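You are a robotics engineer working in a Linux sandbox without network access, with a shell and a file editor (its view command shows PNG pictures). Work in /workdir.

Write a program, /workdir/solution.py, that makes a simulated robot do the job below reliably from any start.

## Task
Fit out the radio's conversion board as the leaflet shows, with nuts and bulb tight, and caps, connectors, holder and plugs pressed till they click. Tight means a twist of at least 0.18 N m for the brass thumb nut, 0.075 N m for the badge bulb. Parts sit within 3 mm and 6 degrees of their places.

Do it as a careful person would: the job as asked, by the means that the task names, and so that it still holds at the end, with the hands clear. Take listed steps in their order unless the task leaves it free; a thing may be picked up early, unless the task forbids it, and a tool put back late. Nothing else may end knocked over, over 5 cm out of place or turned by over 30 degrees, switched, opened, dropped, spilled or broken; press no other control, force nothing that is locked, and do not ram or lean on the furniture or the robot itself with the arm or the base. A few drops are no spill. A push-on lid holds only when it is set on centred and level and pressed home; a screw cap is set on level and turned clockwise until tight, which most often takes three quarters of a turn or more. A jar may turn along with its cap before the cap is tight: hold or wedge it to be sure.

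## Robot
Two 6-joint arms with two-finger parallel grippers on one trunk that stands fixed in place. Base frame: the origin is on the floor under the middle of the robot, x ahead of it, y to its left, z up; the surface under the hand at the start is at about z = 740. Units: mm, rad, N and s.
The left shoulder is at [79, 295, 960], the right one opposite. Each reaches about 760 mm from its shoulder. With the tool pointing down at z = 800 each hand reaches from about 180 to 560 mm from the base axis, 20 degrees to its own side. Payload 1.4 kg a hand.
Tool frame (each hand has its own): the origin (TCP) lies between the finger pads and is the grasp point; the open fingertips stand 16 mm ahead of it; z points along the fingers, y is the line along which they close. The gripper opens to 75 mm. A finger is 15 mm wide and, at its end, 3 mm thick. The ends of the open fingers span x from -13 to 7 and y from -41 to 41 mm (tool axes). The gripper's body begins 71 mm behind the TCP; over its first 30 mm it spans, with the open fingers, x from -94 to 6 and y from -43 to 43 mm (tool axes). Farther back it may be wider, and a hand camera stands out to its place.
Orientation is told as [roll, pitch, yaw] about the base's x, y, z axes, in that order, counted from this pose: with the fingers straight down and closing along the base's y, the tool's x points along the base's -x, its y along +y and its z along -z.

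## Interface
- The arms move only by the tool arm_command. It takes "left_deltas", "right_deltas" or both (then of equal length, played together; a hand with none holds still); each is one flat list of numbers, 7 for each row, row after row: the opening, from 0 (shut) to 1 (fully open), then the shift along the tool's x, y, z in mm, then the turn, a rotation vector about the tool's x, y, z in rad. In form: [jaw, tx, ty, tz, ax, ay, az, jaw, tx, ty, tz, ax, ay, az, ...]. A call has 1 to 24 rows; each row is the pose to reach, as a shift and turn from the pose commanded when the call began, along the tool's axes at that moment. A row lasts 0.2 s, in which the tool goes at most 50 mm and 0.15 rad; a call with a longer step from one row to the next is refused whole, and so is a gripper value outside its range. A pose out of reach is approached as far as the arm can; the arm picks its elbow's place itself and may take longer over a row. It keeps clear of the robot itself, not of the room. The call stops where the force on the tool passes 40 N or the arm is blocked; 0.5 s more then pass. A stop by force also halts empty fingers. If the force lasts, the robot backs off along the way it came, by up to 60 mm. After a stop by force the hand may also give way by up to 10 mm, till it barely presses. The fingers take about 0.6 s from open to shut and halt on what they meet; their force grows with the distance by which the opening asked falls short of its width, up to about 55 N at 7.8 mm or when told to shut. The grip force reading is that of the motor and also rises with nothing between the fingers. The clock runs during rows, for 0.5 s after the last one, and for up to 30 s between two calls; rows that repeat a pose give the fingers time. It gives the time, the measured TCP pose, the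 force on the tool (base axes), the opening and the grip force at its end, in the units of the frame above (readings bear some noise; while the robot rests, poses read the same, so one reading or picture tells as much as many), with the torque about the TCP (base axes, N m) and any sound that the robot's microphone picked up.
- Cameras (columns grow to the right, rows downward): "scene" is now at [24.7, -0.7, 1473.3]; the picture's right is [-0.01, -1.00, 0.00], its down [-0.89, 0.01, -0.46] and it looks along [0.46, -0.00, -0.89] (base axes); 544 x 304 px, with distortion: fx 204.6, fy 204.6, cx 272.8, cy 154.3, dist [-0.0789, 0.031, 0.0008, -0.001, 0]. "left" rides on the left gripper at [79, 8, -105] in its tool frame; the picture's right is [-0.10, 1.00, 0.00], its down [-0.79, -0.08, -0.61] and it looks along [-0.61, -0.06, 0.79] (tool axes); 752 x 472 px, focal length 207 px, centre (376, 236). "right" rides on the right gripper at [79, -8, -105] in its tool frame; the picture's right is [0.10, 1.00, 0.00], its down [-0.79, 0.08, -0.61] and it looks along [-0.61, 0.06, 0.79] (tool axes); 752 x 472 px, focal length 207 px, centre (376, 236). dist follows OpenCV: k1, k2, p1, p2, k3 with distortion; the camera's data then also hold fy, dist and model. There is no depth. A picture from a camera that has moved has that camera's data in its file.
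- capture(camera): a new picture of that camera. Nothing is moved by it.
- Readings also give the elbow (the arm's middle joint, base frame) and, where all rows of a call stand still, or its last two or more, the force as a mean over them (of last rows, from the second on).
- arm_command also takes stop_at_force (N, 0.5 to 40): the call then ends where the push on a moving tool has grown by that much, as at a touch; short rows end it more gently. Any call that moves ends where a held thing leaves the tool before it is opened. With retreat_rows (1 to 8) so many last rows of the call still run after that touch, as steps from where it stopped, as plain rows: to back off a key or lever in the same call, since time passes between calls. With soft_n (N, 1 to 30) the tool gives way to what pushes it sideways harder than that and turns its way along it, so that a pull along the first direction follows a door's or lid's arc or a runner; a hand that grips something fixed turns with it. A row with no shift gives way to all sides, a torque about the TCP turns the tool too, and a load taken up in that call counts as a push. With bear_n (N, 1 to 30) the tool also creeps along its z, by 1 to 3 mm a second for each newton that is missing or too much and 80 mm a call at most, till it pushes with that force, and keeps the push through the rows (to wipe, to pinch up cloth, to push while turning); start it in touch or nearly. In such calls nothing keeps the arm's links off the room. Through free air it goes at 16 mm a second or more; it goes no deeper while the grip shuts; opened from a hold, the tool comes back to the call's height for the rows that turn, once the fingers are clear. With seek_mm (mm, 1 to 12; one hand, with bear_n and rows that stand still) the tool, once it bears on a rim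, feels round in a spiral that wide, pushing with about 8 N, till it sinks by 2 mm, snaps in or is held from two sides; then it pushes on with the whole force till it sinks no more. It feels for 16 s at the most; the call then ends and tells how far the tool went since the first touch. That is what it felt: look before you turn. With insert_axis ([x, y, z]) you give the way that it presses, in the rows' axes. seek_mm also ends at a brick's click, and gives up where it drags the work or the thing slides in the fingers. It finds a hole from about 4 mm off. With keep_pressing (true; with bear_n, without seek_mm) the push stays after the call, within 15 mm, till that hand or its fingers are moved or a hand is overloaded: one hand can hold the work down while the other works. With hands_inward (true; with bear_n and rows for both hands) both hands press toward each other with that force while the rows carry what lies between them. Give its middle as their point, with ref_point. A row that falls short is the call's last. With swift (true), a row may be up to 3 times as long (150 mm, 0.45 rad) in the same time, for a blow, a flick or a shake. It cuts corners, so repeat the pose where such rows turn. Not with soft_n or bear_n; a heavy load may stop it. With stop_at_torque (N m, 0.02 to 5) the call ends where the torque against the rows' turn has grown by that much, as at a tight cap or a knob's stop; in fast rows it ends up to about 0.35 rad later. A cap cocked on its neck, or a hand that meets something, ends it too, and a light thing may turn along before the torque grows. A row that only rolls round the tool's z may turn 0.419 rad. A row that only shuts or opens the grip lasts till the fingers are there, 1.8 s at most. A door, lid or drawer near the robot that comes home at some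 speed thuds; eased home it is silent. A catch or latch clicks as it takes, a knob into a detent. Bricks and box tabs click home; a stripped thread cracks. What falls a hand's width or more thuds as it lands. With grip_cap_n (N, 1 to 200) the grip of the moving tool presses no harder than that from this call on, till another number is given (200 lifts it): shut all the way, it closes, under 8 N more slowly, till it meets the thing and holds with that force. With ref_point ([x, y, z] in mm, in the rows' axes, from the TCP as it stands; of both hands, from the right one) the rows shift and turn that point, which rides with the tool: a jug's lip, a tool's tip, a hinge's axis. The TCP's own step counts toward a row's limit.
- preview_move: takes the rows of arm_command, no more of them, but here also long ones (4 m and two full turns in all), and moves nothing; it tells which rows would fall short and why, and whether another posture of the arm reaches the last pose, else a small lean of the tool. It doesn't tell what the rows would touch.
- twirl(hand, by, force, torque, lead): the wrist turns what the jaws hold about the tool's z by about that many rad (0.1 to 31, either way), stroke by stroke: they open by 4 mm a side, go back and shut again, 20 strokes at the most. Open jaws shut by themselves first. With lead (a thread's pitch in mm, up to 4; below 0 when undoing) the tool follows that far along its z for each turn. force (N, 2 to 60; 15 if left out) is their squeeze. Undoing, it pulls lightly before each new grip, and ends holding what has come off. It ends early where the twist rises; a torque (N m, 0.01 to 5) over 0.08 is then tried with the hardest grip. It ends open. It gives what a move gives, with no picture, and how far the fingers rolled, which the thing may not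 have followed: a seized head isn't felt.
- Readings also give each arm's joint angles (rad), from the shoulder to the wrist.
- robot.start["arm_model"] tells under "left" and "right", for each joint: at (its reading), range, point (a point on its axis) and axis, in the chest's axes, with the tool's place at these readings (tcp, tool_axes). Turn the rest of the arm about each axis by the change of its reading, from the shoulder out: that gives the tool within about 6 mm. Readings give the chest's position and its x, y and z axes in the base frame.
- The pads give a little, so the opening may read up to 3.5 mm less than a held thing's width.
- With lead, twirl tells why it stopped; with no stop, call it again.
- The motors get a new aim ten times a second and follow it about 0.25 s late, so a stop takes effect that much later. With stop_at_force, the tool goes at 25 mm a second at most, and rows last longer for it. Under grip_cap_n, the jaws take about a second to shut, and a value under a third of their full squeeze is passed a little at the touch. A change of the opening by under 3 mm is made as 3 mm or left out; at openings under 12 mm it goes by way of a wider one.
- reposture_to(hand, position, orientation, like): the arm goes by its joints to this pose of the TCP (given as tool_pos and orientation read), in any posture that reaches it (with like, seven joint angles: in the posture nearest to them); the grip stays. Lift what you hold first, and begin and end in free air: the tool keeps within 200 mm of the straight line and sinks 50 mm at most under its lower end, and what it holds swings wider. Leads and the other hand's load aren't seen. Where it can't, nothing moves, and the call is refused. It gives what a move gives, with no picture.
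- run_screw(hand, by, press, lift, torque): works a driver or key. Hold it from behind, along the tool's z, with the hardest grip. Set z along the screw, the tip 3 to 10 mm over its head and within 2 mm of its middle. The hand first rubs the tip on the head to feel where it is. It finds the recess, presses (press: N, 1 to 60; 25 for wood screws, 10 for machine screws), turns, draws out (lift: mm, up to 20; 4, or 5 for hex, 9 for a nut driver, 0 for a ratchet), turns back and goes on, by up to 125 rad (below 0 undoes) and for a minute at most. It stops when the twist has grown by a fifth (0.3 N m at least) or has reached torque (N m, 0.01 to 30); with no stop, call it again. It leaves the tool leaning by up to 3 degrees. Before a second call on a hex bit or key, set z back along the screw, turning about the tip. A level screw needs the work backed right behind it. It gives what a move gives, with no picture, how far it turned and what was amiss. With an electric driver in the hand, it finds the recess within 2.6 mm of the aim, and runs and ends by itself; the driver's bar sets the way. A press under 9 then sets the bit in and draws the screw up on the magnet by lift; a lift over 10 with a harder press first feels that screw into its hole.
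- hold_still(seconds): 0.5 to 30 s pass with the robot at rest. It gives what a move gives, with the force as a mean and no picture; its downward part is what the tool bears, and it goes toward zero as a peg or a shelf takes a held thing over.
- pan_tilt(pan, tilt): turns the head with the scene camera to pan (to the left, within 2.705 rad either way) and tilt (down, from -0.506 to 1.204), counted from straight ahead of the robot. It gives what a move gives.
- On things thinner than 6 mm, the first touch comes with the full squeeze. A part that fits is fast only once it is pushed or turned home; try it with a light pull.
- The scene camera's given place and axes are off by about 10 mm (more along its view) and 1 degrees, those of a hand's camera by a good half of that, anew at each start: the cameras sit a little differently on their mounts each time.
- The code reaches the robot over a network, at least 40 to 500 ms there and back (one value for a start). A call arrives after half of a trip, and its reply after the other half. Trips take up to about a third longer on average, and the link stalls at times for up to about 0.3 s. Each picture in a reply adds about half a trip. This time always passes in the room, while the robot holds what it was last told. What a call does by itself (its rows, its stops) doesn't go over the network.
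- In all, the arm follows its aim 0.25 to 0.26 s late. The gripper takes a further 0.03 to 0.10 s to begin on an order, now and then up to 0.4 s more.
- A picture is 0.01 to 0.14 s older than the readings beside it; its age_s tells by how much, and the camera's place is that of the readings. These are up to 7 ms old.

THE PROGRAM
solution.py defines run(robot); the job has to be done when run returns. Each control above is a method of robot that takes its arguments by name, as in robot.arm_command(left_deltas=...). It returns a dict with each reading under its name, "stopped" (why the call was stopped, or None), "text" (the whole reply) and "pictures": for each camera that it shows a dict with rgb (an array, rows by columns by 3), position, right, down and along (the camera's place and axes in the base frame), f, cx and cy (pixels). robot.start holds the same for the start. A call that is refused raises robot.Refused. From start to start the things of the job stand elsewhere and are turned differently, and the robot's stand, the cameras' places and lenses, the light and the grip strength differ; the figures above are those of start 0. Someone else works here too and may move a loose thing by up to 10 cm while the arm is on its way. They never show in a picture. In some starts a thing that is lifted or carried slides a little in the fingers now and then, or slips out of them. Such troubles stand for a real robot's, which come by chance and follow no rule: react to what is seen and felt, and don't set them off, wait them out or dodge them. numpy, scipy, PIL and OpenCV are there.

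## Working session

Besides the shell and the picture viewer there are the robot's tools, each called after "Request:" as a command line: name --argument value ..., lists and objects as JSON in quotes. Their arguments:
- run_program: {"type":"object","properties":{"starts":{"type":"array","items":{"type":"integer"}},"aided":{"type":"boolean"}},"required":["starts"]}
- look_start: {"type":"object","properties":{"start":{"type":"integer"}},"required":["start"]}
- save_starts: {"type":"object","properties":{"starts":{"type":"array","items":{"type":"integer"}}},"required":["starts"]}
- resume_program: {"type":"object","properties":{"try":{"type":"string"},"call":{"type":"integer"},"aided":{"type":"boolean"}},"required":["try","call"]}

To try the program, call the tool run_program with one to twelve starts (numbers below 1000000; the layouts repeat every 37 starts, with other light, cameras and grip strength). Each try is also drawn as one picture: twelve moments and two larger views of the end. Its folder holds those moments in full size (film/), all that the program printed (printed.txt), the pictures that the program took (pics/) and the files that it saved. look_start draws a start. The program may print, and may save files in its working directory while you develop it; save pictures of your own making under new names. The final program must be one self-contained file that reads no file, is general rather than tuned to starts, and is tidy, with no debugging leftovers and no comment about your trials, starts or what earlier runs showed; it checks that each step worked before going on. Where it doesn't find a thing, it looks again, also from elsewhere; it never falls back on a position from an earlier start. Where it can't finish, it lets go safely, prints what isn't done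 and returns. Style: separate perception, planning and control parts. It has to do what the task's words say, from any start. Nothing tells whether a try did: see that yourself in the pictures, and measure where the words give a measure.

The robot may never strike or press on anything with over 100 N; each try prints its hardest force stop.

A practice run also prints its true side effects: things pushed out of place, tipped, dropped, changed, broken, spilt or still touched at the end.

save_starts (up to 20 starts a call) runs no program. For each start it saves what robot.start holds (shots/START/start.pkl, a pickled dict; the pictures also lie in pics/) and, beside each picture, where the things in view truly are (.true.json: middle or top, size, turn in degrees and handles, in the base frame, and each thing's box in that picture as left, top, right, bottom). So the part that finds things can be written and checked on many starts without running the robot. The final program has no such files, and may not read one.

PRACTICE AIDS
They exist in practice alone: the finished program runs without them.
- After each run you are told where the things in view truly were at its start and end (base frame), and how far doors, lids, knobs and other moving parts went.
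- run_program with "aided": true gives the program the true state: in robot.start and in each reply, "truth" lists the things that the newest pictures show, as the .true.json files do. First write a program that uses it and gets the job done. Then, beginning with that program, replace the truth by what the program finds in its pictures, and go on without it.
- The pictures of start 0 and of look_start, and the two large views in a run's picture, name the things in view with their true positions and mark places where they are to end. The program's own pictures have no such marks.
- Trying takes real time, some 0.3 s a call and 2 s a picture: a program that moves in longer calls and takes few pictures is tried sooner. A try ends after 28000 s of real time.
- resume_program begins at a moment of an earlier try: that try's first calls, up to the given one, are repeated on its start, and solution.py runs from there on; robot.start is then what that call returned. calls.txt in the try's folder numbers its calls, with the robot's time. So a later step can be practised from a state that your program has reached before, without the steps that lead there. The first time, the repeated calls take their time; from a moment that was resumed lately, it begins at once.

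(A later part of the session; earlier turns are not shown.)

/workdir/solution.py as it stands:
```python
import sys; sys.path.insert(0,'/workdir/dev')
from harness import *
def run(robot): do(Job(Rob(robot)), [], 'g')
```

Request:
run_program --starts '[274,237,200,163]'

```text
start 274: the program ran to its end; ended at 412 s after 153 calls; force stops 0; side effects: none; picture: runs/063_start274/film.png
truly, at the start (base frame, mm): conversion board middle [569.0, -34.0, 778.0], turned -87.0 degrees; red amplifier module middle [633.0, -288.0, 751.0], turned 167.0 degrees; white spacer middle [414.0, -167.0, 747.0], turned 11.0 degrees; white spacer middle [420.0, -286.0, 747.0], turned 165.0 degrees; black power supply middle [651.0, 215.0, 756.0], turned -97.0 degrees; wooden clamp bar middle [400.0, 0.0, 746.0], turned -104.0 degrees; black post cap middle [509.0, -217.0, 746.0], turned 49.0 degrees; black post cap middle [559.0, -415.0, 746.0], turned -58.0 degrees; green terminal block middle [394.0, -344.0, 746.0], turned -138.0 degrees; green terminal block middle [517.0, -427.0, 746.0], turned 130.0 degrees; brass thumb nut middle [399.0, 168.0, 747.0], turned 90.0 degrees; brass thumb nut middle [427.0, 104.0, 747.0], turned -41.0 degrees; green lever connector middle [515.0, 263.0, 747.0], turned 76.0 degrees; green lever connector middle [467.0, 378.0, 747.0], turned -53.0 degrees; badge lamp holder middle [465.0, -304.0, 753.0], turned -108.0 degrees; badge bulb middle [405.0, -390.0, 750.0], turned 75.0 degrees
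truly, at the end (base frame, mm): conversion board middle [569.0, -35.0, 778.0], turned -88.0 degrees; red amplifier module middle [633.0, -288.0, 751.0], turned 167.0 degrees; white spacer middle [414.0, -167.0, 747.0], turned 11.0 degrees; white spacer middle [665.0, -375.0, 747.0], turned -22.0 degrees; white spacer middle [707.0, -120.0, 747.0], turned -145.0 degrees; white spacer middle [420.0, -286.0, 747.0], turned 165.0 degrees; black power supply middle [651.0, 215.0, 756.0], turned -97.0 degrees; wooden clamp bar middle [400.0, 0.0, 746.0], turned -104.0 degrees; black post cap middle [509.0, -217.0, 746.0], turned 49.0 degrees; black post cap middle [437.0, -223.0, 746.0], turned -126.0 degrees; black post cap middle [625.0, -205.0, 746.0], turned 4.0 degrees; black post cap middle [559.0, -415.0, 746.0], turned -58.0 degrees; green terminal block middle [394.0, -344.0, 746.0], turned -138.0 degrees; green terminal block middle [517.0, -427.0, 746.0], turned 130.0 degrees; brass thumb nut middle [399.0, 168.0, 747.0], turned 90.0 degrees; brass thumb nut middle [427.0, 104.0, 747.0], turned -41.0 degrees

start 237: the program ran to its end; ended at 230 s after 121 calls; force stops 0; side effects: none; picture: runs/063_start237/film.png
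truly, at the start (base frame, mm): conversion board middle [569.0, -34.0, 778.0], turned -87.0 degrees; red amplifier module middle [633.0, -288.0, 751.0], turned 167.0 degrees; white spacer middle [414.0, -167.0, 747.0], turned 11.0 degrees; white spacer middle [665.0, -375.0, 747.0], turned -22.0 degrees; white spacer middle [420.0, -286.0, 747.0], turned 165.0 degrees; black power supply middle [651.0, 215.0, 756.0], turned -97.0 degrees; wooden clamp bar middle [400.0, 0.0, 746.0], turned -104.0 degrees; black post cap middle [509.0, -217.0, 746.0], turned 49.0 degrees; black post cap middle [625.0, -205.0, 746.0], turned 4.0 degrees; black post cap middle [559.0, -415.0, 746.0], turned -58.0 degrees; green terminal block middle [394.0, -344.0, 746.0], turned -138.0 degrees; green terminal block middle [517.0, -427.0, 746.0], turned 130.0 degrees; brass thumb nut middle [399.0, 168.0, 747.0], turned 90.0 degrees; brass thumb nut middle [427.0, 104.0, 747.0], turned -41.0 degrees; green lever connector middle [515.0, 263.0, 747.0], turned 76.0 degrees; green lever connector middle [467.0, 378.0, 747.0], turned -53.0 degrees
truly, at the end (base frame, mm): conversion board middle [569.0, -34.0, 778.0], turned -87.0 degrees; red amplifier module middle [633.0, -288.0, 751.0], turned 167.0 degrees; white spacer middle [414.0, -167.0, 747.0], turned 11.0 degrees; white spacer middle [665.0, -375.0, 747.0], turned -22.0 degrees; white spacer middle [707.0, -120.0, 747.0], turned -142.0 degrees; white spacer middle [420.0, -286.0, 747.0], turned 165.0 degrees; black power supply middle [651.0, 215.0, 756.0], turned -97.0 degrees; wooden clamp bar middle [400.0, 0.0, 746.0], turned -104.0 degrees; black post cap middle [509.0, -217.0, 746.0], turned 49.0 degrees; black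 post cap middle [437.0, -226.0, 746.0], turned -73.0 degrees; black post cap middle [625.0, -205.0, 746.0], turned 4.0 degrees; black post cap middle [559.0, -415.0, 746.0], turned -58.0 degrees; green terminal block middle [394.0, -344.0, 746.0], turned -138.0 degrees; green terminal block middle [517.0, -427.0, 746.0], turned 130.0 degrees; brass thumb nut middle [399.0, 168.0, 747.0], turned 90.0 degrees; brass thumb nut middle [427.0, 104.0, 747.0], turned -41.0 degrees

start 200: the program ran to its end; ended at 430 s after 196 calls; force stops 0; side effects: none; picture: runs/063_start200/film.png
truly, at the start (base frame, mm): conversion board middle [569.0, -34.0, 778.0], turned -87.0 degrees; red amplifier module middle [633.0, -288.0, 751.0], turned 167.0 degrees; white spacer middle [414.0, -167.0, 747.0], turned 11.0 degrees; white spacer middle [665.0, -375.0, 747.0], turned -22.0 degrees; white spacer middle [420.0, -286.0, 747.0], turned 165.0 degrees; black power supply middle [651.0, 215.0, 756.0], turned -97.0 degrees; wooden clamp bar middle [400.0, 0.0, 746.0], turned -104.0 degrees; black post cap middle [509.0, -217.0, 746.0], turned 49.0 degrees; black post cap middle [704.0, -3.0, 746.0], turned 20.0 degrees; black post cap middle [559.0, -415.0, 746.0], turned -58.0 degrees; green terminal block middle [394.0, -344.0, 746.0], turned -138.0 degrees; green terminal block middle [517.0, -427.0, 746.0], turned 130.0 degrees; brass thumb nut middle [399.0, 168.0, 747.0], turned 90.0 degrees; brass thumb nut middle [427.0, 104.0, 747.0], turned -41.0 degrees; green lever connector middle [515.0, 263.0, 747.0], turned 76.0 degrees; green lever connector middle [467.0, 378.0, 747.0], turned -53.0 degrees
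truly, at the end (base frame, mm): conversion board middle [569.0, -35.0, 778.0], turned -87.0 degrees; red amplifier module middle [633.0, -288.0, 751.0], turned 167.0 degrees; white spacer middle [414.0, -167.0, 747.0], turned 11.0 degrees; white spacer middle [665.0, -375.0, 747.0], turned -22.0 degrees; white spacer middle [707.0, -120.0, 747.0], turned -145.0 degrees; white spacer middle [420.0, -286.0, 747.0], turned 165.0 degrees; black power supply middle [651.0, 215.0, 756.0], turned -97.0 degrees; wooden clamp bar middle [400.0, 0.0, 746.0], turned -104.0 degrees; black post cap middle [509.0, -217.0, 746.0], turned 49.0 degrees; black post cap middle [444.0, -223.0, 746.0], turned 43.0 degrees; black post cap middle [625.0, -205.0, 746.0], turned 4.0 degrees; black post cap middle [559.0, -415.0, 746.0], turned -58.0 degrees; green terminal block middle [394.0, -344.0, 746.0], turned -138.0 degrees; green terminal block middle [517.0, -427.0, 746.0], turned 130.0 degrees; brass thumb nut middle [399.0, 168.0, 747.0], turned 90.0 degrees; brass thumb nut middle [427.0, 104.0, 747.0], turned -41.0 degrees

start 163: the program ran to its end; ended at 295 s after 138 calls; force stops 0; side effects: none; picture: runs/063_start163/film.png
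truly, at the start (base frame, mm): conversion board middle [569.0, -34.0, 778.0], turned -87.0 degrees; red amplifier module middle [633.0, -288.0, 751.0], turned 167.0 degrees; white spacer middle [414.0, -167.0, 747.0], turned 11.0 degrees; white spacer middle [665.0, -375.0, 747.0], turned -22.0 degrees; white spacer middle [420.0, -286.0, 747.0], turned 165.0 degrees; black power supply middle [651.0, 215.0, 756.0], turned -97.0 degrees; wooden clamp bar middle [400.0, 0.0, 746.0], turned -104.0 degrees; black post cap middle [509.0, -217.0, 746.0], turned 49.0 degrees; black post cap middle [559.0, -415.0, 746.0], turned -58.0 degrees; green terminal block middle [394.0, -344.0, 746.0], turned -138.0 degrees; green terminal block middle [517.0, -427.0, 746.0], turned 130.0 degrees; brass thumb nut middle [399.0, 168.0, 747.0], turned 90.0 degrees; brass thumb nut middle [427.0, 104.0, 747.0], turned -41.0 degrees; green lever connector middle [515.0, 263.0, 747.0], turned 76.0 degrees; green lever connector middle [467.0, 378.0, 747.0], turned -53.0 degrees; badge lamp holder middle [465.0, -304.0, 753.0], turned -108.0 degrees
truly, at the end (base frame, mm): conversion board middle [569.0, -34.0, 778.0], turned -87.0 degrees; red amplifier module middle [633.0, -288.0, 751.0], turned 167.0 degrees; white spacer middle [414.0, -167.0, 747.0], turned 11.0 degrees; white spacer middle [665.0, -375.0, 747.0], turned -22.0 degrees; white spacer middle [719.0, -115.0, 746.0], turned -68.0 degrees; white spacer middle [420.0, -286.0, 747.0], turned 165.0 degrees; black power supply middle [651.0, 215.0, 756.0], turned -97.0 degrees; wooden clamp bar middle [400.0, 0.0, 746.0], turned -104.0 degrees; black post cap middle [509.0, -217.0, 746.0], turned 49.0 degrees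; black post cap middle [439.0, -225.0, 746.0], turned -97.0 degrees; black post cap middle [625.0, -205.0, 746.0], turned 4.0 degrees; black post cap middle [559.0, -415.0, 746.0], turned -58.0 degrees; green terminal block middle [394.0, -344.0, 746.0], turned -138.0 degrees; green terminal block middle [517.0, -427.0, 746.0], turned 130.0 degrees; brass thumb nut middle [399.0, 168.0, 747.0], turned 90.0 degrees; brass thumb nut middle [427.0, 104.0, 747.0], turned -41.0 degrees
```

```bash
cd /workdir; for d in runs/063*; do echo "== $d"; grep gather $d/sum.txt | cut -c1-320; grep "LEG\|DRAGGED" $d/log.txt | cut -c1-110; done
```

```text
== runs/063_start163
gather cap 38 D [54: the cap has rolled away] D D D D H l
  LEG drag [703. -15. 746.] right [12. -2.  1.] tilt 50.0 room 0.02403462790073896
   DRAGGED False [704. -15. 746.]
  LEG sweep [687. -12. 746.] right [ 2. 16.  2.] z [ 0.74  0.2  -0.64] way 30.0 room 0.023801102654674666
   DRAGGED True [694. -31. 746.]
  LEG sweep [694. -31. 746.] right [ 5. 16.  2.] z [ 0.77 -0.21 -0.61] way 50.0 room 0.019138480237695005
   DRAGGED True [709. -66. 746.]
  LEG sweep [709. -67. 746.] right [ 5. 16.  2.] z [ 0.77 -0.21 -0.61] way 50.0 room 0.056867294109059885
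   DRAGGED True [ 724. -100.  746.]
  LEG drag [ 724. -101.  746.] right [13.  5.  1.] tilt 55.0 room 0.07742892922388146
   DRAGGED True [ 699. -113.  746.]
  LEG cap [ 699. -113.  746.] right yaw -15 tilt 42 askew 38.25 lean 0.29 axis [-0.29 -0.73 -0.62]
== runs/063_start200
gather cap 70 D [89: the cap has rolled away] D D D D D D H l
  LEG drag [707.  -1. 746.] right [ 9. -1.  1.] tilt 50.0 room 0.020140415438144932
   DRAGGED False [707.  -1. 746.]
  LEG sweep [695.  -2. 746.] right [ 2. 15.  2.] z [ 0.76 -0.07 -0.64] way 50.0 room 0.03933266134336346
   DRAGGED True [709. -36. 746.]
  LEG sweep [710. -37. 746.] right [ 5. 16.  2.] z [ 0.78 -0.14 -0.61] way 50.0 room 0.0531577762454434
   DRAGGED True [723. -58. 746.]
  LEG drag [723. -58. 746.] right [3. 2. 1.] tilt 50.0 room 0.09123376055915233
   DRAGGED True [723. -59. 746.]
  LEG drag [723. -59. 746.] right [3. 2. 1.] tilt 50.0 room 0.09004992495649829
   DRAGGED True [728. -63. 746.]
  LEG drag [728. -63. 746.] right [15.  8.  1.] tilt 50.0 room 0.01089755048886489
   DRAGGED True [716. -70. 746.]
  LEG drag [715. -70. 746.] right [17.  5.  1.] tilt 50.0 room 0.04144785489460231
   DRAGGED True [696. -75. 746.]
  LEG cap [696. -75. 746.] right yaw 49 tilt 50 askew 26.0 lean -0.09 axis [ 0.09 -0.97  0.21]
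== runs/063_start237
gather cap 32 D [49: the cap has rolled away] D D D D H l
  LEG drag [704.  -6. 746.] right [12. -2.  1.] tilt 50.0 room 0.013242612001641877
   DRAGGED False [704.  -6. 746.]
  LEG drag [693.  -7. 746.] right [9. 7. 1.] tilt 55.0 room 0.004539940124749379
   DRAGGED True [680. -17. 746.]
  LEG sweep [680. -17. 746.] right [ 5. 16.  2.] z [ 0.73 -0.13 -0.68] way 50.0 room 0.05202310753602193
   DRAGGED True [700. -61. 746.]
  LEG sweep [700. -61. 746.] right [ 5. 17.  2.] z [ 0.74 -0.2  -0.64] way 50.0 room 0.07434157039207555
   DRAGGED True [717. -90. 746.]
  LEG drag [718. -91. 746.] right [12.  8.  1.] tilt 55.0 room 0.021276672632314586
   DRAGGED True [ 683. -114.  746.]
  LEG cap [ 683. -114.  746.] right yaw 10 tilt 42 askew 38.25 lean 0.10 axis [-0.1  -0.93 -0.36]
== runs/063_start274
gather cap 80 D [97: the cap has rolled away] D D H l
  LEG drag [701. -10. 746.] right [ 9. -1.  1.] tilt 50.0 room 0.023312686828912705
   DRAGGED False [701. -10. 746.]
  LEG sweep [689. -12. 746.] right [ 2. 16.  2.] z [ 0.76 -0.07 -0.64] way 50.0 room 0.04980277309041372
   DRAGGED True [703. -43. 746.]
  LEG sweep [703. -43. 746.] right [ 2. 17.  2.] z [ 0.77 -0.21 -0.61] way 50.0 room 0.020928649549577
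   DRAGGED True [715. -59. 746.]
  LEG cap [716. -59. 746.] right yaw 62 tilt 49 askew 38.25 lean -0.46 axis [ 0.46  0.85 -0.27]
```

```bash
cd /workdir; cp -r src src_063; cat src/?_*.py > solution.py; awk 'length>120' solution.py | wc -l; python -m pyflakes solution.py 2>&1 | head; grep -n "print(\|open(\|pickle\|import " solution.py; sed -n 1,30p solution.py; wc -l solution.py; grep -n -i "trial\|start [0-9]\|debug\|todo" solution.py
```

```text
0
python3.13: No module named pyflakes
11:import re
12:from contextlib import suppress
13:from dataclasses import dataclass
14:from functools import cache, reduce
15:from itertools import count, product
17:import cv2
18:import numpy as np
19:from numpy.linalg import inv, norm
20:from scipy import ndimage
21:from scipy.spatial import ConvexHull
22:from scipy.spatial.transform import Rotation
1175:    def footprint(self, kind, M, margin):
1692:        bare = reduce(np.logical_or, [scene.footprint(t.kind, t.pose, 10) for t in gone if t.loose], scene.mat.copy())
1695:                bare &= ~scene.footprint(other.kind, other.pose, 3)
1697:                bare &= ~scene.footprint(other.kind, self.booked[other], 25)
1705:            bare &= ~scene.footprint(CORD_ARCH, scene.board.pose, 30)
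1831:        needed, hand = self.scene.footprint(thing.kind, leg.end, 12), gripper_balls(leg.gap)
1832:        return leg, [t for t in small if (needed & self.scene.footprint(t.kind, t.pose, 0)).any()
2235:    def open(self, gap):
2458:        scene.mat |= scene.footprint(kind, thing.pose, 10)
2489:        hand.open(hand.arm.gap + RELEASE_PLAY + (14 if thing.kind is PLUG and host is None else 1.5))
2519:        scene.mat &= ~scene.footprint(thing.kind, thing.pose, 5)
2540:                    hand.open(max(hand.arm.gap + RELEASE_PLAY, 20))
2655:            hand.open(width + STROKE_PLAY)
2986:                    print(f"Stopped: {trouble}.")
2992:        print(f"Not done: {', '.join(left)}." if left else "The board is fitted out.")
"""Fits out the radio's conversion board in the order of its leaflet.

Geometry and models   poses, the arms' kinematics, shapes of the gripper and the parts
Perception            one Kalman filter over arms and things, fed by model edges in pictures
Planning              grasps, regrasps on the mat, viewpoints and free paths
Control               moving, gripping, setting in, pressing and screwing
Job                   the leaflet's steps, each checked before the next

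Units are mm, rad and N. A pose is a 4 x 4 matrix, a twist is (shift, rotation vector).
"""
import re
from contextlib import suppress
from dataclasses import dataclass
from functools import cache, reduce
from itertools import count, product

import cv2
import numpy as np
from numpy.linalg import inv, norm
from scipy import ndimage
from scipy.spatial import ConvexHull
from scipy.spatial.transform import Rotation

# ======================================================================================
# Geometry
# ======================================================================================

TABLE = 740.0
DEG = np.pi / 180
UP = np.array([0.0, 0.0, 1.0])
2996 solution.py
852:        trials = np.vstack([slides + turn * a * min(2 * step / (abs(turn).max() + 1), 0.1)
854:        k = np.clip(np.round(2 * (trials + reach)).astype(int), 0, len(self.shifts) - 1)
855:        return trials[votes[np.arange(self.count), k].sum(1).argmax()]
```

Request:
run_program --starts '[296,297,298,299,300,301,302,303,304,305,306,311]'

```text
start 296: the program ran to its end; ended at 1935 s after 1036 calls; force stops 0; side effects: none; picture: runs/064_start296/film.png
truly, at the start (base frame, mm): conversion board middle [476.0, 76.0, 778.0], turned -93.0 degrees; red amplifier module middle [549.0, -168.0, 751.0], turned 16.0 degrees; white spacer middle [516.0, -88.0, 747.0], turned 147.0 degrees; white spacer middle [591.0, -93.0, 747.0], turned -108.0 degrees; white spacer middle [610.0, 142.0, 747.0], turned 158.0 degrees; white spacer middle [439.0, -207.0, 747.0], turned -79.0 degrees; black power supply middle [542.0, 311.0, 756.0], turned 31.0 degrees; wooden clamp bar middle [300.0, 186.0, 746.0], turned -160.0 degrees; black post cap middle [442.0, -302.0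, 746.0], turned -131.0 degrees; black post cap middle [299.0, -71.0, 746.0], turned 76.0 degrees; black post cap middle [486.0, -254.0, 746.0], turned -111.0 degrees; black post cap middle [341.0, -93.0, 746.0], turned -155.0 degrees; green terminal block middle [288.0, -139.0, 746.0], turned 174.0 degrees; green terminal block middle [610.0, -39.0, 746.0], turned -128.0 degrees; brass thumb nut middle [308.0, 108.0, 747.0], turned 12.0 degrees; brass thumb nut middle [414.0, 280.0, 747.0], turned -105.0 degrees
truly, at the end (base frame, mm): conversion board middle [473.0, 75.0, 778.0], turned -95.0 degrees; red amplifier module middle [434.0, 140.0, 780.0], turned -95.0 degrees; white spacer middle [462.0, 88.0, 762.0], turned 22.0 degrees; white spacer middle [398.0, 94.0, 762.0], turned 158.0 degrees; black power supply middle [530.0, 133.0, 771.0], turned -94.0 degrees; wooden clamp bar middle [529.0, 129.0, 793.0], turned -94.0 degrees; black post cap middle [398.0, 94.0, 778.0], turned -47.0 degrees; black post cap middle [462.0, 89.0, 778.0], turned -52.0 degrees; black post cap middle [406.0, 192.0, 778.0], turned -33.0 degrees; black post cap middle [470.0, 186.0, 778.0], turned -151.0 degrees; green terminal block middle [406.0, 124.0, 782.0], turned 86.0 degrees; green terminal block middle [409.0, 160.0, 782.0], turned -95.0 degrees; brass thumb nut middle [563.0, 126.0, 806.0], turned -21.0 degrees; brass thumb nut middle [496.0, 131.0, 806.0], turned 138.0 degrees; green lever connector middle [418.0, 35.0, 762.0], turned -95.0 degrees; green lever connector middle [413.0, -21.0, 762.0], turned 85.0 degrees
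The board is fitted out.

start 297: the program ran to its end; ended at 1932 s after 1231 calls; force stops 0; side effects: none; picture: runs/064_start297/film.png
truly, at the start (base frame, mm): conversion board middle [569.0, 34.0, 778.0], turned -89.0 degrees; red amplifier module middle [636.0, -179.0, 751.0], turned -80.0 degrees; white spacer middle [394.0, -225.0, 747.0], turned -48.0 degrees; white spacer middle [646.0, -331.0, 747.0], turned -163.0 degrees; white spacer middle [448.0, -179.0, 747.0], turned -62.0 degrees; white spacer middle [485.0, -363.0, 747.0], turned 74.0 degrees; black power supply middle [568.0, 251.0, 756.0], turned 132.0 degrees; wooden clamp bar middle [441.0, 408.0, 746.0], turned -151.0 degrees; black post cap middle [514.0, -170.0, 746.0], turned -27.0 degrees; black post cap middle [523.0, -237.0, 746.0], turned 89.0 degrees; black post cap middle [524.0, -291.0, 746.0], turned 164.0 degrees; green terminal block middle [605.0, -368.0, 746.0], turned -16.0 degrees; green terminal block middle [467.0, -241.0, 746.0], turned 80.0 degrees; brass thumb nut middle [722.0, 373.0, 747.0], turned -151.0 degrees; brass thumb nut middle [392.0, 202.0, 747.0], turned 50.0 degrees; green lever connector middle [434.0, 113.0, 747.0], turned -170.0 degrees
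truly, at the end (base frame, mm): conversion board middle [567.0, 32.0, 778.0], turned -90.0 degrees; red amplifier module middle [523.0, 94.0, 780.0], turned -90.0 degrees; black power supply middle [619.0, 95.0, 771.0], turned -91.0 degrees; wooden clamp bar middle [619.0, 90.0, 793.0], turned -91.0 degrees; green terminal block middle [496.0, 76.0, 782.0], turned 90.0 degrees; green terminal block middle [496.0, 112.0, 782.0], turned 90.0 degrees; brass thumb nut middle [585.0, 90.0, 806.0], turned 106.0 degrees; brass thumb nut middle [653.0, 90.0, 806.0], turned 94.0 degrees; green lever connector middle [514.0, -11.0, 762.0], turned -90.0 degrees; green lever connector middle [514.0, -67.0, 762.0], turned 89.0 degrees; badge lamp holder middle [616.0, -54.0, 779.0], turned 118.0 degrees; badge bulb middle [617.0, -53.0, 810.0], turned 124.0 degrees; brown test lead middle [425.0, -558.0, 743.0]; brown test plug middle [408.0, -644.0, 746.0], turned 0.0 degrees; brown test plug middle [442.0, -644.0, 746.0], turned 0.0 degrees; green test lead middle [494.0, -558.0, 743.0]
The board is fitted out.

start 298: the program ran to its end; ended at 2046 s after 1094 calls; force stops 0; side effects: none; picture: runs/064_start298/film.png
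truly, at the start (base frame, mm): conversion board middle [507.0, 99.0, 778.0], turned -91.0 degrees; red amplifier module middle [617.0, -139.0, 751.0], turned -87.0 degrees; white spacer middle [421.0, -234.0, 747.0], turned 134.0 degrees; white spacer middle [439.0, -360.0, 747.0], turned 123.0 degrees; white spacer middle [499.0, -309.0, 747.0], turned -22.0 degrees; black power supply middle [653.0, 340.0, 756.0], turned -91.0 degrees; wooden clamp bar middle [430.0, 295.0, 746.0], turned 81.0 degrees; black post cap middle [477.0, -144.0, 746.0], turned -44.0 degrees; black post cap middle [445.0, -65.0, 746.0], turned -15.0 degrees; black post cap middle [674.0, -278.0, 746.0], turned -24.0 degrees; black post cap middle [512.0, -78.0, 746.0], turned -13.0 degrees; green terminal block middle [484.0, -252.0, 746.0], turned 80.0 degrees; green terminal block middle [332.0, -247.0, 746.0], turned 106.0 degrees; brass thumb nut middle [644.0, 120.0, 747.0], turned 120.0 degrees; brass thumb nut middle [357.0, 186.0, 747.0], turned -179.0 degrees; green lever connector middle [338.0, 341.0, 747.0], turned -123.0 degrees
truly, at the end (base frame, mm): conversion board middle [508.0, 100.0, 778.0], turned -92.0 degrees; red amplifier module middle [465.0, 163.0, 780.0], turned -91.0 degrees; white spacer middle [497.0, 113.0, 762.0], turned 149.0 degrees; white spacer middle [433.0, 114.0, 762.0], turned 48.0 degrees; black power supply middle [562.0, 160.0, 771.0], turned -92.0 degrees; wooden clamp bar middle [562.0, 156.0, 793.0], turned 88.0 degrees; black post cap middle [499.0, 211.0, 778.0], turned 99.0 degrees; black post cap middle [432.0, 115.0, 778.0], turned -48.0 degrees; black post cap middle [496.0, 113.0, 778.0], turned -104.0 degrees; green terminal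 block middle [439.0, 181.0, 782.0], turned -92.0 degrees; green terminal block middle [438.0, 145.0, 782.0], turned 89.0 degrees; brass thumb nut middle [596.0, 155.0, 806.0], turned -2.0 degrees; brass thumb nut middle [528.0, 157.0, 806.0], turned 107.0 degrees; green lever connector middle [453.0, 1.0, 762.0], turned -92.0 degrees; green lever connector middle [455.0, 57.0, 762.0], turned 89.0 degrees; badge lamp holder middle [556.0, 12.0, 779.0], turned 133.0 degrees
The board is fitted out.

start 299: the program ran to its end; ended at 4165 s after 2413 calls; force stops 0; side effects: cb board on the floor; cb amp on the floor; cb spacer0 on the floor; cb cap0 on the floor; cb cap1 on the floor; cb spacer3 on the floor; picture: runs/064_start299/film.png
truly, at the start (base frame, mm): conversion board middle [518.0, 48.0, 778.0], turned 92.0 degrees; red amplifier module middle [583.0, -270.0, 751.0], turned -9.0 degrees; white spacer middle [384.0, -166.0, 747.0], turned -32.0 degrees; white spacer middle [463.0, -233.0, 747.0], turned 148.0 degrees; white spacer middle [406.0, -256.0, 747.0], turned -85.0 degrees; black power supply middle [628.0, 289.0, 756.0], turned -77.0 degrees; wooden clamp bar middle [383.0, 228.0, 746.0], turned 83.0 degrees; black post cap middle [661.0, 28.0, 746.0], turned 121.0 degrees; black post cap middle [498.0, -405.0, 746.0], turned -150.0 degrees; black post cap middle [529.0, -125.0, 746.0], turned -36.0 degrees; black post cap middle [397.0, -316.0, 746.0], turned -102.0 degrees; green terminal block middle [380.0, -214.0, 746.0], turned 154.0 degrees; green terminal block middle [358.0, -286.0, 746.0], turned -57.0 degrees; brass thumb nut middle [487.0, 247.0, 747.0], turned -102.0 degrees; brass thumb nut middle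 [383.0, 114.0, 747.0], turned 71.0 degrees; green lever connector middle [372.0, 305.0, 747.0], turned -141.0 degrees
truly, at the end (base frame, mm): conversion board middle [172.0, -584.0, 19.0], turned -146.0 degrees; red amplifier module middle [246.0, -587.0, 33.0], turned -146.0 degrees; white spacer middle [299.0, -590.0, 64.0], turned -123.0 degrees; white spacer middle [262.0, -538.0, 66.0], turned 73.0 degrees; black power supply middle [431.0, -126.0, 756.0], turned 53.0 degrees; wooden clamp bar middle [383.0, 228.0, 746.0], turned 83.0 degrees; black post cap middle [189.0, -587.0, 22.0], turned 85.0 degrees; black post cap middle [267.0, -535.0, 50.0], turned 39.0 degrees; black post cap middle [303.0, -587.0, 49.0], turned 52.0 degrees; green terminal block middle [276.0, -600.0, 36.0], turned -146.0 degrees; green terminal block middle [247.0, -619.0, 26.0], turned -146.0 degrees; brass thumb nut middle [487.0, 247.0, 747.0], turned -102.0 degrees; brass thumb nut middle [366.0, 124.0, 747.0], turned 22.0 degrees; green lever connector middle [372.0, 305.0, 747.0], turned -141.0 degrees; green lever connector middle [355.0, 174.0, 747.0], turned 48.0 degrees; badge lamp holder middle [432.0, -273.0, 753.0], turned -142.0 degrees
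Stopped: no plug is to be found.
Not done: power supply, clamp bar, thumb nut, thumb nut, plug, lever connector, lever connector, lamp holder, bulb.

start 300: the program ran to its end; ended at 2062 s after 1095 calls; force stops 0; side effects: none; picture: runs/064_start300/film.png
truly, at the start (base frame, mm): conversion board middle [562.0, 125.0, 778.0], turned -92.0 degrees; red amplifier module middle [716.0, -184.0, 751.0], turned 92.0 degrees; white spacer middle [583.0, -147.0, 747.0], turned 96.0 degrees; white spacer middle [429.0, 172.0, 747.0], turned -111.0 degrees; white spacer middle [480.0, -222.0, 747.0], turned -7.0 degrees; white spacer middle [485.0, -59.0, 747.0], turned 171.0 degrees; black power supply middle [678.0, 337.0, 756.0], turned -108.0 degrees; wooden clamp bar middle [453.0, 396.0, 746.0], turned -133.0 degrees; black post cap middle [417.0, -36.0, 746.0], turned -80.0 degrees; black post cap middle [445.0, -220.0, 746.0], turned 41.0 degrees; black post cap middle [436.0, -167.0, 746.0], turned 68.0 degrees; black post cap middle [407.0, -95.0, 746.0], turned -7.0 degrees; green terminal block middle [523.0, -261.0, 746.0], turned -23.0 degrees; green terminal block middle [378.0, 105.0, 746.0], turned 101.0 degrees; brass thumb nut middle [706.0, 182.0, 747.0], turned -130.0 degrees; brass thumb nut middle [409.0, 220.0, 747.0], turned -114.0 degrees
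truly, at the end (base frame, mm): conversion board middle [563.0, 125.0, 778.0], turned -92.0 degrees; red amplifier module middle [521.0, 188.0, 780.0], turned -92.0 degrees; white spacer middle [551.0, 139.0, 762.0], turned -39.0 degrees; black power supply middle [617.0, 185.0, 771.0], turned -92.0 degrees; wooden clamp bar middle [616.0, 181.0, 793.0], turned -91.0 degrees; black post cap middle [554.0, 236.0, 778.0], turned 102.0 degrees; black post cap middle [487.0, 141.0, 778.0], turned -29.0 degrees; black post cap middle [551.0, 138.0, 778.0], turned 176.0 degrees; green terminal block middle [493.0, 171.0, 782.0], turned 88.0 degrees; green terminal block middle [494.0, 207.0, 782.0], turned -92.0 degrees; brass thumb nut middle [583.0, 182.0, 806.0], turned 77.0 degrees; brass thumb nut middle [651.0, 180.0, 806.0], turned -146.0 degrees; green lever connector middle [507.0, 27.0, 762.0], turned -91.0 degrees; green lever connector middle [509.0, 83.0, 762.0], turned 89.0 degrees; badge lamp holder middle [610.0, 37.0, 779.0], turned 120.0 degrees; badge bulb middle [610.0, 37.0, 810.0], turned 135.0 degrees
The board is fitted out.

start 301: the program ran to its end; ended at 1992 s after 1228 calls; force stops 0; side effects: none; picture: runs/064_start301/film.png
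truly, at the start (base frame, mm): conversion board middle [475.0, -20.0, 778.0], turned -90.0 degrees; red amplifier module middle [423.0, -431.0, 751.0], turned 86.0 degrees; white spacer middle [500.0, -227.0, 747.0], turned 137.0 degrees; white spacer middle [603.0, -141.0, 747.0], turned 140.0 degrees; white spacer middle [353.0, -358.0, 747.0], turned 109.0 degrees; white spacer middle [325.0, -230.0, 747.0], turned -125.0 degrees; black power supply middle [638.0, 276.0, 756.0], turned 79.0 degrees; wooden clamp bar middle [547.0, 179.0, 746.0], turned -78.0 degrees; black post cap middle [394.0, -248.0, 746.0], turned -152.0 degrees; black post cap middle [456.0, -216.0, 746.0], turned 95.0 degrees; black post cap middle [399.0, -213.0, 746.0], turned 160.0 degrees; green terminal block middle [306.0, -392.0, 746.0], turned -88.0 degrees; green terminal block middle [505.0, -175.0, 746.0], turned 1.0 degrees; brass thumb nut middle [511.0, 233.0, 747.0], turned -166.0 degrees; brass thumb nut middle [272.0, 68.0, 747.0], turned 112.0 degrees; green lever connector middle [420.0, 208.0, 747.0], turned 112.0 degrees
truly, at the end (base frame, mm): conversion board middle [476.0, -20.0, 778.0], turned -90.0 degrees; red amplifier module middle [432.0, 43.0, 780.0], turned -90.0 degrees; black power supply middle [528.0, 43.0, 771.0], turned -90.0 degrees; wooden clamp bar middle [528.0, 38.0, 793.0], turned -91.0 degrees; black post cap middle [400.0, -7.0, 778.0], turned 38.0 degrees; green terminal block middle [405.0, 25.0, 782.0], turned 91.0 degrees; green terminal block middle [405.0, 61.0, 782.0], turned -89.0 degrees; brass thumb nut middle [494.0, 38.0, 806.0], turned 30.0 degrees; brass thumb nut middle [562.0, 38.0, 806.0], turned -98.0 degrees; green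 lever connector middle [424.0, -120.0, 762.0], turned 90.0 degrees; green lever connector middle [424.0, -64.0, 762.0], turned 90.0 degrees; badge lamp holder middle [526.0, -106.0, 779.0], turned -89.0 degrees; badge bulb middle [526.0, -106.0, 810.0], turned 142.0 degrees; brown test lead middle [325.0, -608.0, 743.0]; green test lead middle [394.0, -608.0, 743.0]; brown test plug middle [308.0, -694.0, 746.0], turned 0.0 degrees
The board is fitted out.

start 302: the program ran to its end; ended at 1653 s after 1035 calls; force stops 0; side effects: none; picture: runs/064_start302/film.png
truly, at the start (base frame, mm): conversion board middle [537.0, 132.0, 778.0], turned -88.0 degrees; red amplifier module middle [542.0, -78.0, 751.0], turned -80.0 degrees; white spacer middle [451.0, -119.0, 747.0], turned -101.0 degrees; white spacer middle [468.0, -233.0, 747.0], turned 46.0 degrees; white spacer middle [417.0, -193.0, 747.0], turned -123.0 degrees; white spacer middle [412.0, -28.0, 747.0], turned 25.0 degrees; black power supply middle [563.0, 368.0, 756.0], turned -69.0 degrees; wooden clamp bar middle [468.0, 522.0, 746.0], turned 158.0 degrees; black post cap middle [684.0, -263.0, 746.0], turned -93.0 degrees; black post cap middle [430.0, -251.0, 746.0], turned -42.0 degrees; black post cap middle [350.0, -82.0, 746.0], turned -127.0 degrees; green terminal block middle [340.0, 160.0, 746.0], turned 18.0 degrees; green terminal block middle [697.0, -169.0, 746.0], turned 25.0 degrees; brass thumb nut middle [330.0, 221.0, 747.0], turned 74.0 degrees; brass thumb nut middle [418.0, 371.0, 747.0], turned 95.0 degrees; green lever connector middle [347.0, 288.0, 747.0], turned 172.0 degrees
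truly, at the end (base frame, mm): conversion board middle [537.0, 133.0, 778.0], turned -88.0 degrees; red amplifier module middle [491.0, 193.0, 780.0], turned -88.0 degrees; white spacer middle [525.0, 146.0, 762.0], turned -67.0 degrees; white spacer middle [461.0, 143.0, 762.0], turned 92.0 degrees; black power supply middle [586.0, 197.0, 771.0], turned -88.0 degrees; wooden clamp bar middle [587.0, 193.0, 793.0], turned 92.0 degrees; black post cap middle [525.0, 145.0, 778.0], turned 55.0 degrees; black post cap middle [461.0, 143.0, 778.0], turned -74.0 degrees; black post cap middle [521.0, 243.0, 778.0], turned 109.0 degrees; green terminal block middle [463.0, 210.0, 782.0], turned 92.0 degrees; green terminal block middle [465.0, 174.0, 782.0], turned 91.0 degrees; brass thumb nut middle [621.0, 194.0, 806.0], turned 61.0 degrees; brass thumb nut middle [553.0, 191.0, 806.0], turned -14.0 degrees; green lever connector middle [489.0, 31.0, 762.0], turned 91.0 degrees; green lever connector middle [487.0, 87.0, 762.0], turned -87.0 degrees; badge lamp holder middle [590.0, 49.0, 779.0], turned 50.0 degrees
The board is fitted out.

start 303: the program ran to its end; ended at 1850 s after 1196 calls; force stops 0; side effects: none; picture: runs/064_start303/film.png
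truly, at the start (base frame, mm): conversion board middle [507.0, 44.0, 778.0], turned -89.0 degrees; red amplifier module middle [757.0, -205.0, 751.0], turned 132.0 degrees; white spacer middle [537.0, -233.0, 747.0], turned 15.0 degrees; white spacer middle [485.0, -123.0, 747.0], turned -123.0 degrees; white spacer middle [406.0, -128.0, 747.0], turned 178.0 degrees; white spacer middle [653.0, 78.0, 747.0], turned -171.0 degrees; black power supply middle [648.0, 291.0, 756.0], turned -82.0 degrees; wooden clamp bar middle [340.0, 400.0, 746.0], turned 41.0 degrees; black post cap middle [350.0, -149.0, 746.0], turned -69.0 degrees; black post cap middle [505.0, -313.0, 746.0], turned 12.0 degrees; black post cap middle [380.0, -336.0, 746.0], turned -62.0 degrees; green terminal block middle [359.0, -191.0, 746.0], turned -27.0 degrees; green terminal block middle [362.0, -107.0, 746.0], turned 84.0 degrees; brass thumb nut middle [469.0, 208.0, 747.0], turned -78.0 degrees; brass thumb nut middle [359.0, 149.0, 747.0], turned 145.0 degrees; green lever connector middle [475.0, 397.0, 747.0], turned -86.0 degrees
truly, at the end (base frame, mm): conversion board middle [508.0, 49.0, 778.0], turned -87.0 degrees; red amplifier module middle [461.0, 108.0, 780.0], turned -87.0 degrees; white spacer middle [427.0, 156.0, 762.0], turned -149.0 degrees; white spacer middle [491.0, 159.0, 762.0], turned -108.0 degrees; black power supply middle [557.0, 114.0, 771.0], turned -88.0 degrees; wooden clamp bar middle [557.0, 109.0, 793.0], turned 92.0 degrees; black post cap middle [491.0, 159.0, 778.0], turned 96.0 degrees; black post cap middle [427.0, 156.0, 778.0], turned 163.0 degrees; brass thumb nut middle [523.0, 107.0, 806.0], turned -134.0 degrees; brass thumb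 nut middle [591.0, 111.0, 806.0], turned -166.0 degrees; green lever connector middle [461.0, -54.0, 762.0], turned 93.0 degrees; green lever connector middle [459.0, 2.0, 762.0], turned 93.0 degrees; badge lamp holder middle [563.0, -35.0, 779.0], turned -86.0 degrees; badge bulb middle [563.0, -34.0, 810.0], turned -87.0 degrees; supply plug middle [459.0, 150.0, 793.0], turned -176.0 degrees; brown test lead middle [375.0, -508.0, 743.0]
The board is fitted out.

start 304: the program ran to its end; ended at 2079 s after 1313 calls; force stops 0; side effects: none; picture: runs/064_start304/film.png
truly, at the start (base frame, mm): conversion board middle [544.0, 40.0, 778.0], turned -94.0 degrees; red amplifier module middle [599.0, -186.0, 751.0], turned -83.0 degrees; white spacer middle [468.0, -241.0, 747.0], turned 61.0 degrees; white spacer middle [624.0, -309.0, 747.0], turned -32.0 degrees; white spacer middle [414.0, -243.0, 747.0], turned 46.0 degrees; white spacer middle [511.0, -128.0, 747.0], turned 131.0 degrees; black power supply middle [704.0, 335.0, 756.0], turned -97.0 degrees; wooden clamp bar middle [372.0, 88.0, 746.0], turned 178.0 degrees; black post cap middle [362.0, -225.0, 746.0], turned 81.0 degrees; black post cap middle [342.0, -127.0, 746.0], turned -21.0 degrees; black post cap middle [438.0, -194.0, 746.0], turned -9.0 degrees; black post cap middle [323.0, -182.0, 746.0], turned -164.0 degrees; green terminal block middle [371.0, -184.0, 746.0], turned -65.0 degrees; green terminal block middle [685.0, -242.0, 746.0], turned 105.0 degrees; brass thumb nut middle [625.0, 212.0, 747.0], turned -143.0 degrees; brass thumb nut middle [448.0, 328.0, 747.0], turned -156.0 degrees
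truly, at the end (base frame, mm): conversion board middle [543.0, 55.0, 778.0], turned -98.0 degrees; red amplifier module middle [508.0, 123.0, 780.0], turned -98.0 degrees; white spacer middle [470.0, 78.0, 762.0], turned 86.0 degrees; white spacer middle [533.0, 70.0, 762.0], turned 11.0 degrees; black power supply middle [604.0, 110.0, 771.0], turned -99.0 degrees; wooden clamp bar middle [603.0, 104.0, 793.0], turned -98.0 degrees; black post cap middle [470.0, 79.0, 778.0], turned -143.0 degrees; black post cap middle [533.0, 70.0, 778.0], turned 19.0 degrees; black post cap middle [547.0, 167.0, 778.0], turned -48.0 degrees; green terminal block middle [484.0, 144.0, 782.0], turned 81.0 degrees; green terminal block middle [479.0, 109.0, 782.0], turned 83.0 degrees; brass thumb nut middle [636.0, 100.0, 806.0], turned -122.0 degrees; brass thumb nut middle [569.0, 110.0, 806.0], turned -35.0 degrees; green lever connector middle [485.0, 19.0, 762.0], turned 82.0 degrees; green lever connector middle [477.0, -36.0, 762.0], turned -98.0 degrees; badge lamp holder middle [580.0, -37.0, 779.0], turned -34.0 degrees
The board is fitted out.

start 305: the program ran to its end; ended at 1811 s after 1146 calls; force stops 0; side effects: none; picture: runs/064_start305/film.png
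truly, at the start (base frame, mm): conversion board middle [525.0, 30.0, 778.0], turned -90.0 degrees; red amplifier module middle [516.0, -354.0, 751.0], turned -76.0 degrees; white spacer middle [659.0, 128.0, 747.0], turned -172.0 degrees; white spacer middle [483.0, -140.0, 747.0], turned -116.0 degrees; white spacer middle [389.0, -194.0, 747.0], turned -94.0 degrees; black power supply middle [621.0, 285.0, 756.0], turned -84.0 degrees; wooden clamp bar middle [476.0, 440.0, 746.0], turned -158.0 degrees; black post cap middle [545.0, -207.0, 746.0], turned 149.0 degrees; black post cap middle [394.0, -253.0, 746.0], turned -147.0 degrees; black post cap middle [384.0, -125.0, 746.0], turned 168.0 degrees; green terminal block middle [442.0, -146.0, 746.0], turned -59.0 degrees; green terminal block middle [557.0, -152.0, 746.0], turned 24.0 degrees; brass thumb nut middle [463.0, 248.0, 747.0], turned 4.0 degrees; brass thumb nut middle [554.0, 209.0, 747.0], turned -97.0 degrees; green lever connector middle [381.0, 282.0, 747.0], turned -30.0 degrees; green lever connector middle [550.0, 274.0, 747.0], turned 136.0 degrees
truly, at the end (base frame, mm): conversion board middle [525.0, 32.0, 778.0], turned -90.0 degrees; red amplifier module middle [481.0, 95.0, 780.0], turned -90.0 degrees; white spacer middle [513.0, 46.0, 762.0], turned -100.0 degrees; white spacer middle [449.0, 46.0, 762.0], turned 176.0 degrees; white spacer middle [449.0, 144.0, 762.0], turned -97.0 degrees; black power supply middle [578.0, 95.0, 771.0], turned -91.0 degrees; wooden clamp bar middle [578.0, 90.0, 793.0], turned -92.0 degrees; black post cap middle [513.0, 45.0, 778.0], turned -136.0 degrees; black post cap middle [450.0, 144.0, 778.0], turned -120.0 degrees; black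 post cap middle [449.0, 46.0, 778.0], turned -118.0 degrees; black post cap middle [514.0, 143.0, 778.0], turned 108.0 degrees; green terminal block middle [454.0, 77.0, 782.0], turned -90.0 degrees; green terminal block middle [454.0, 113.0, 782.0], turned -90.0 degrees; brass thumb nut middle [543.0, 90.0, 806.0], turned -93.0 degrees; brass thumb nut middle [611.0, 90.0, 806.0], turned 17.0 degrees; green lever connector middle [473.0, -11.0, 762.0], turned -91.0 degrees
The board is fitted out.

start 306: the program ran to its end; ended at 1915 s after 1046 calls; force stops 0; side effects: none; picture: runs/064_start306/film.png
truly, at the start (base frame, mm): conversion board middle [525.0, 30.0, 778.0], turned -90.0 degrees; red amplifier module middle [659.0, -346.0, 751.0], turned -38.0 degrees; white spacer middle [473.0, -180.0, 747.0], turned -102.0 degrees; white spacer middle [546.0, -324.0, 747.0], turned 105.0 degrees; white spacer middle [493.0, -324.0, 747.0], turned -180.0 degrees; black power supply middle [587.0, 293.0, 756.0], turned 24.0 degrees; wooden clamp bar middle [359.0, 163.0, 746.0], turned -178.0 degrees; black post cap middle [509.0, -280.0, 746.0], turned -29.0 degrees; black post cap middle [405.0, 71.0, 746.0], turned -61.0 degrees; black post cap middle [487.0, -377.0, 746.0], turned -110.0 degrees; green terminal block middle [365.0, 39.0, 746.0], turned -10.0 degrees; green terminal block middle [399.0, -236.0, 746.0], turned -147.0 degrees; brass thumb nut middle [658.0, -84.0, 747.0], turned 108.0 degrees; brass thumb nut middle [324.0, 48.0, 747.0], turned 72.0 degrees; green lever connector middle [369.0, 307.0, 747.0], turned -63.0 degrees; green lever connector middle [409.0, 365.0, 747.0], turned -155.0 degrees
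truly, at the end (base frame, mm): conversion board middle [523.0, 29.0, 778.0], turned -91.0 degrees; red amplifier module middle [481.0, 92.0, 780.0], turned -92.0 degrees; white spacer middle [450.0, 142.0, 762.0], turned 148.0 degrees; white spacer middle [514.0, 140.0, 762.0], turned -134.0 degrees; black power supply middle [576.0, 90.0, 771.0], turned -91.0 degrees; wooden clamp bar middle [576.0, 86.0, 793.0], turned -90.0 degrees; black post cap middle [450.0, 142.0, 778.0], turned 39.0 degrees; green terminal block middle [453.0, 75.0, 782.0], turned 88.0 degrees; brass thumb nut middle [543.0, 87.0, 806.0], turned -58.0 degrees; brass thumb nut middle [611.0, 86.0, 806.0], turned -166.0 degrees; green lever connector middle [470.0, -13.0, 762.0], turned -90.0 degrees; green lever connector middle [469.0, -69.0, 762.0], turned -91.0 degrees; badge lamp holder middle [572.0, -57.0, 779.0], turned 129.0 degrees; badge bulb middle [572.0, -57.0, 810.0], turned 132.0 degrees; brown test lead middle [375.0, -558.0, 743.0]; brown test plug middle [358.0, -644.0, 746.0], turned 0.0 degrees
The board is fitted out.

start 311: the program ran to its end; ended at 1994 s after 1168 calls; force stops 0; side effects: none; picture: runs/064_start311/film.png
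truly, at the start (base frame, mm): conversion board middle [569.0, -34.0, 778.0], turned -87.0 degrees; red amplifier module middle [633.0, -288.0, 751.0], turned 167.0 degrees; white spacer middle [414.0, -167.0, 747.0], turned 11.0 degrees; white spacer middle [665.0, -375.0, 747.0], turned -22.0 degrees; white spacer middle [420.0, -286.0, 747.0], turned 165.0 degrees; black power supply middle [651.0, 215.0, 756.0], turned -97.0 degrees; wooden clamp bar middle [400.0, 0.0, 746.0], turned -104.0 degrees; black post cap middle [509.0, -217.0, 746.0], turned 49.0 degrees; black post cap middle [704.0, -3.0, 746.0], turned 20.0 degrees; black post cap middle [559.0, -415.0, 746.0], turned -58.0 degrees; green terminal block middle [394.0, -344.0, 746.0], turned -138.0 degrees; green terminal block middle [517.0, -427.0, 746.0], turned 130.0 degrees; brass thumb nut middle [399.0, 168.0, 747.0], turned 90.0 degrees; brass thumb nut middle [427.0, 104.0, 747.0], turned -41.0 degrees; green lever connector middle [515.0, 263.0, 747.0], turned 76.0 degrees; green lever connector middle [467.0, 378.0, 747.0], turned -53.0 degrees
truly, at the end (base frame, mm): conversion board middle [570.0, -31.0, 778.0], turned -86.0 degrees; red amplifier module middle [522.0, 28.0, 780.0], turned -86.0 degrees; white spacer middle [487.0, 75.0, 762.0], turned -160.0 degrees; black power supply middle [618.0, 35.0, 771.0], turned -87.0 degrees; wooden clamp bar middle [618.0, 31.0, 793.0], turned -86.0 degrees; black post cap middle [558.0, -19.0, 778.0], turned 142.0 degrees; black post cap middle [487.0, 75.0, 778.0], turned -174.0 degrees; black post cap middle [494.0, -23.0, 778.0], turned 129.0 degrees; green terminal block middle [494.0, 44.0, 782.0], turned 94.0 degrees; green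 terminal block middle [496.0, 8.0, 782.0], turned -86.0 degrees; brass thumb nut middle [585.0, 28.0, 806.0], turned -136.0 degrees; brass thumb nut middle [652.0, 33.0, 806.0], turned -38.0 degrees; green lever connector middle [522.0, -78.0, 762.0], turned -86.0 degrees; green lever connector middle [525.0, -134.0, 762.0], turned -86.0 degrees; badge lamp holder middle [626.0, -113.0, 779.0], turned 85.0 degrees; badge bulb middle [626.0, -113.0, 810.0], turned 73.0 degrees
The board is fitted out.
```

```bash
cd /workdir; ls runs/064_start299 runs/064_start299/film; ls runs/064_start299/pics | wc -l; ls runs/064_start299/pics | head -5; ls runs/064_start299/pics | tail -3; head -c 600 runs/064_start299/calls.txt; cat dev/ps.py dev/pc.py dev/pz.py
```

```text
runs/064_start299:
calls.txt
film
film.png
pics
printed.txt
solution.py

runs/064_start299/film:
00_0s.png
01_3661s.png
02_3809s.png
03_3886s.png
04_3964s.png
05_4001s.png
06_4022s.png
07_4064s.png
08_4103s.png
09_4144s.png
10_4160s.png
11_4165s.png
2000
000_left.json
000_left.png
000_right.json
000_right.png
000_scene.json
997_scene.png
999_scene.json
999_scene.png
1 2.5 s arm_command
2 4.7 s arm_command
3 6.0 s pan_tilt
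4 6.3 s capture
5 10.7 s arm_command
6 14.3 s arm_command
7 14.6 s capture
8 19.6 s arm_command
9 19.9 s capture
10 23.7 s arm_command
11 24.0 s capture
12 31.2 s arm_command
13 31.5 s capture
14 35.1 s arm_command
15 35.4 s capture
16 38.4 s arm_command
17 38.6 s capture
18 44.6 s arm_command
19 48.5 s arm_command
20 52.5 s arm_command
21 52.8 s capture
22 57.5 s arm_command
23 57.9 s capture
24 61.8 s arm_command
25 62.1 s capture
26 68.0 s arm_command
27 68.3 s capture
28 72.6 s arm_command
29 73.0 s capture
30 76.9 s arm_command
31 7# ps.py RUN name...  contact sheet of a plain run's pictures
import sys,cv2,numpy as np
out=[]
for n in sys.argv[2:]:
    side={'l':'left','r':'right'}[n[-1]]; im=cv2.imread(f'/workdir/runs/{sys.argv[1]}/pics/{int(n[:-1]):03d}_{side}.png'); c=cv2.resize(im[:400,100:652],(320,232),interpolation=cv2.INTER_AREA); c=(255*(c/255.)**0.7).astype('u1'); cv2.putText(c,n,(4,16),0,.55,(0,255,255),1); out.append(c)
while len(out)%4: out.append(0*out[0])
cv2.imwrite('/workdir/v/a.png',np.vstack([np.hstack(out[i:i+4]) for i in range(0,len(out),4)]))
# pc.py RUN name,u,v,w ...  crops of a plain run's pictures
import sys,cv2,numpy as np
out=[]
for a in sys.argv[2:]:
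    n,*r=a.split(','); u,v,w=map(float,r) if r else (376,200,400)
    side={'l':'left','r':'right'}[n[-1]]; im=cv2.imread(f'/workdir/runs/{sys.argv[1]}/pics/{int(n[:-1]):03d}_{side}.png')
    s=420/w; c=cv2.warpAffine(im,np.array([[s,0,210-s*u],[0,s,160-s*v]]),(420,320),flags=cv2.INTER_CUBIC)
    c=(255*(c/255.)**0.6).astype('u1'); cv2.putText(c,n,(4,16),0,.55,(0,255,255),1); out.append(c)
while len(out)%3: out.append(0*out[0])
cv2.imwrite('/workdir/v/a.png',np.vstack([np.hstack(out[i:i+3]) for i in range(0,len(out),3)]))
# pz.py RUN x,y,z span name...   crops of a plain run's pictures round a world point
import sys,json,cv2,numpy as np
run=sys.argv[1]; P=np.array(list(map(float,sys.argv[2].split(',')))); span=float(sys.argv[3]); out=[]
for n in sys.argv[4:]:
    side={'l':'left','r':'right','s':'scene'}[n[-1]]; f=f'/workdir/runs/{run}/pics/{int(n[:-1]):03d}_{side}'
    im=cv2.imread(f+'.png'); j=json.load(open(f+'.json')); d=P-j['position']; z=d@j['along']
    u,v=j['cx']+j['f']*(d@j['right'])/z,j['cy']+j['f']*(d@j['down'])/z; w=min(span*j['f']/abs(z),600)
    s=420/w; c=cv2.warpAffine(im,np.array([[s,0,210-s*u],[0,s,160-s*v]]),(420,320),flags=cv2.INTER_CUBIC)
    c=(255*(c/255.)**0.6).astype('u1'); cv2.putText(c,n,(4,16),0,.55,(0,255,255),1); out.append(c)
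while len(out)%3: out.append(0*out[0])
cv2.imwrite('/workdir/v/a.png',np.vstack([np.hstack(out[i:i+3]) for i in range(0,len(out),3)]))
```

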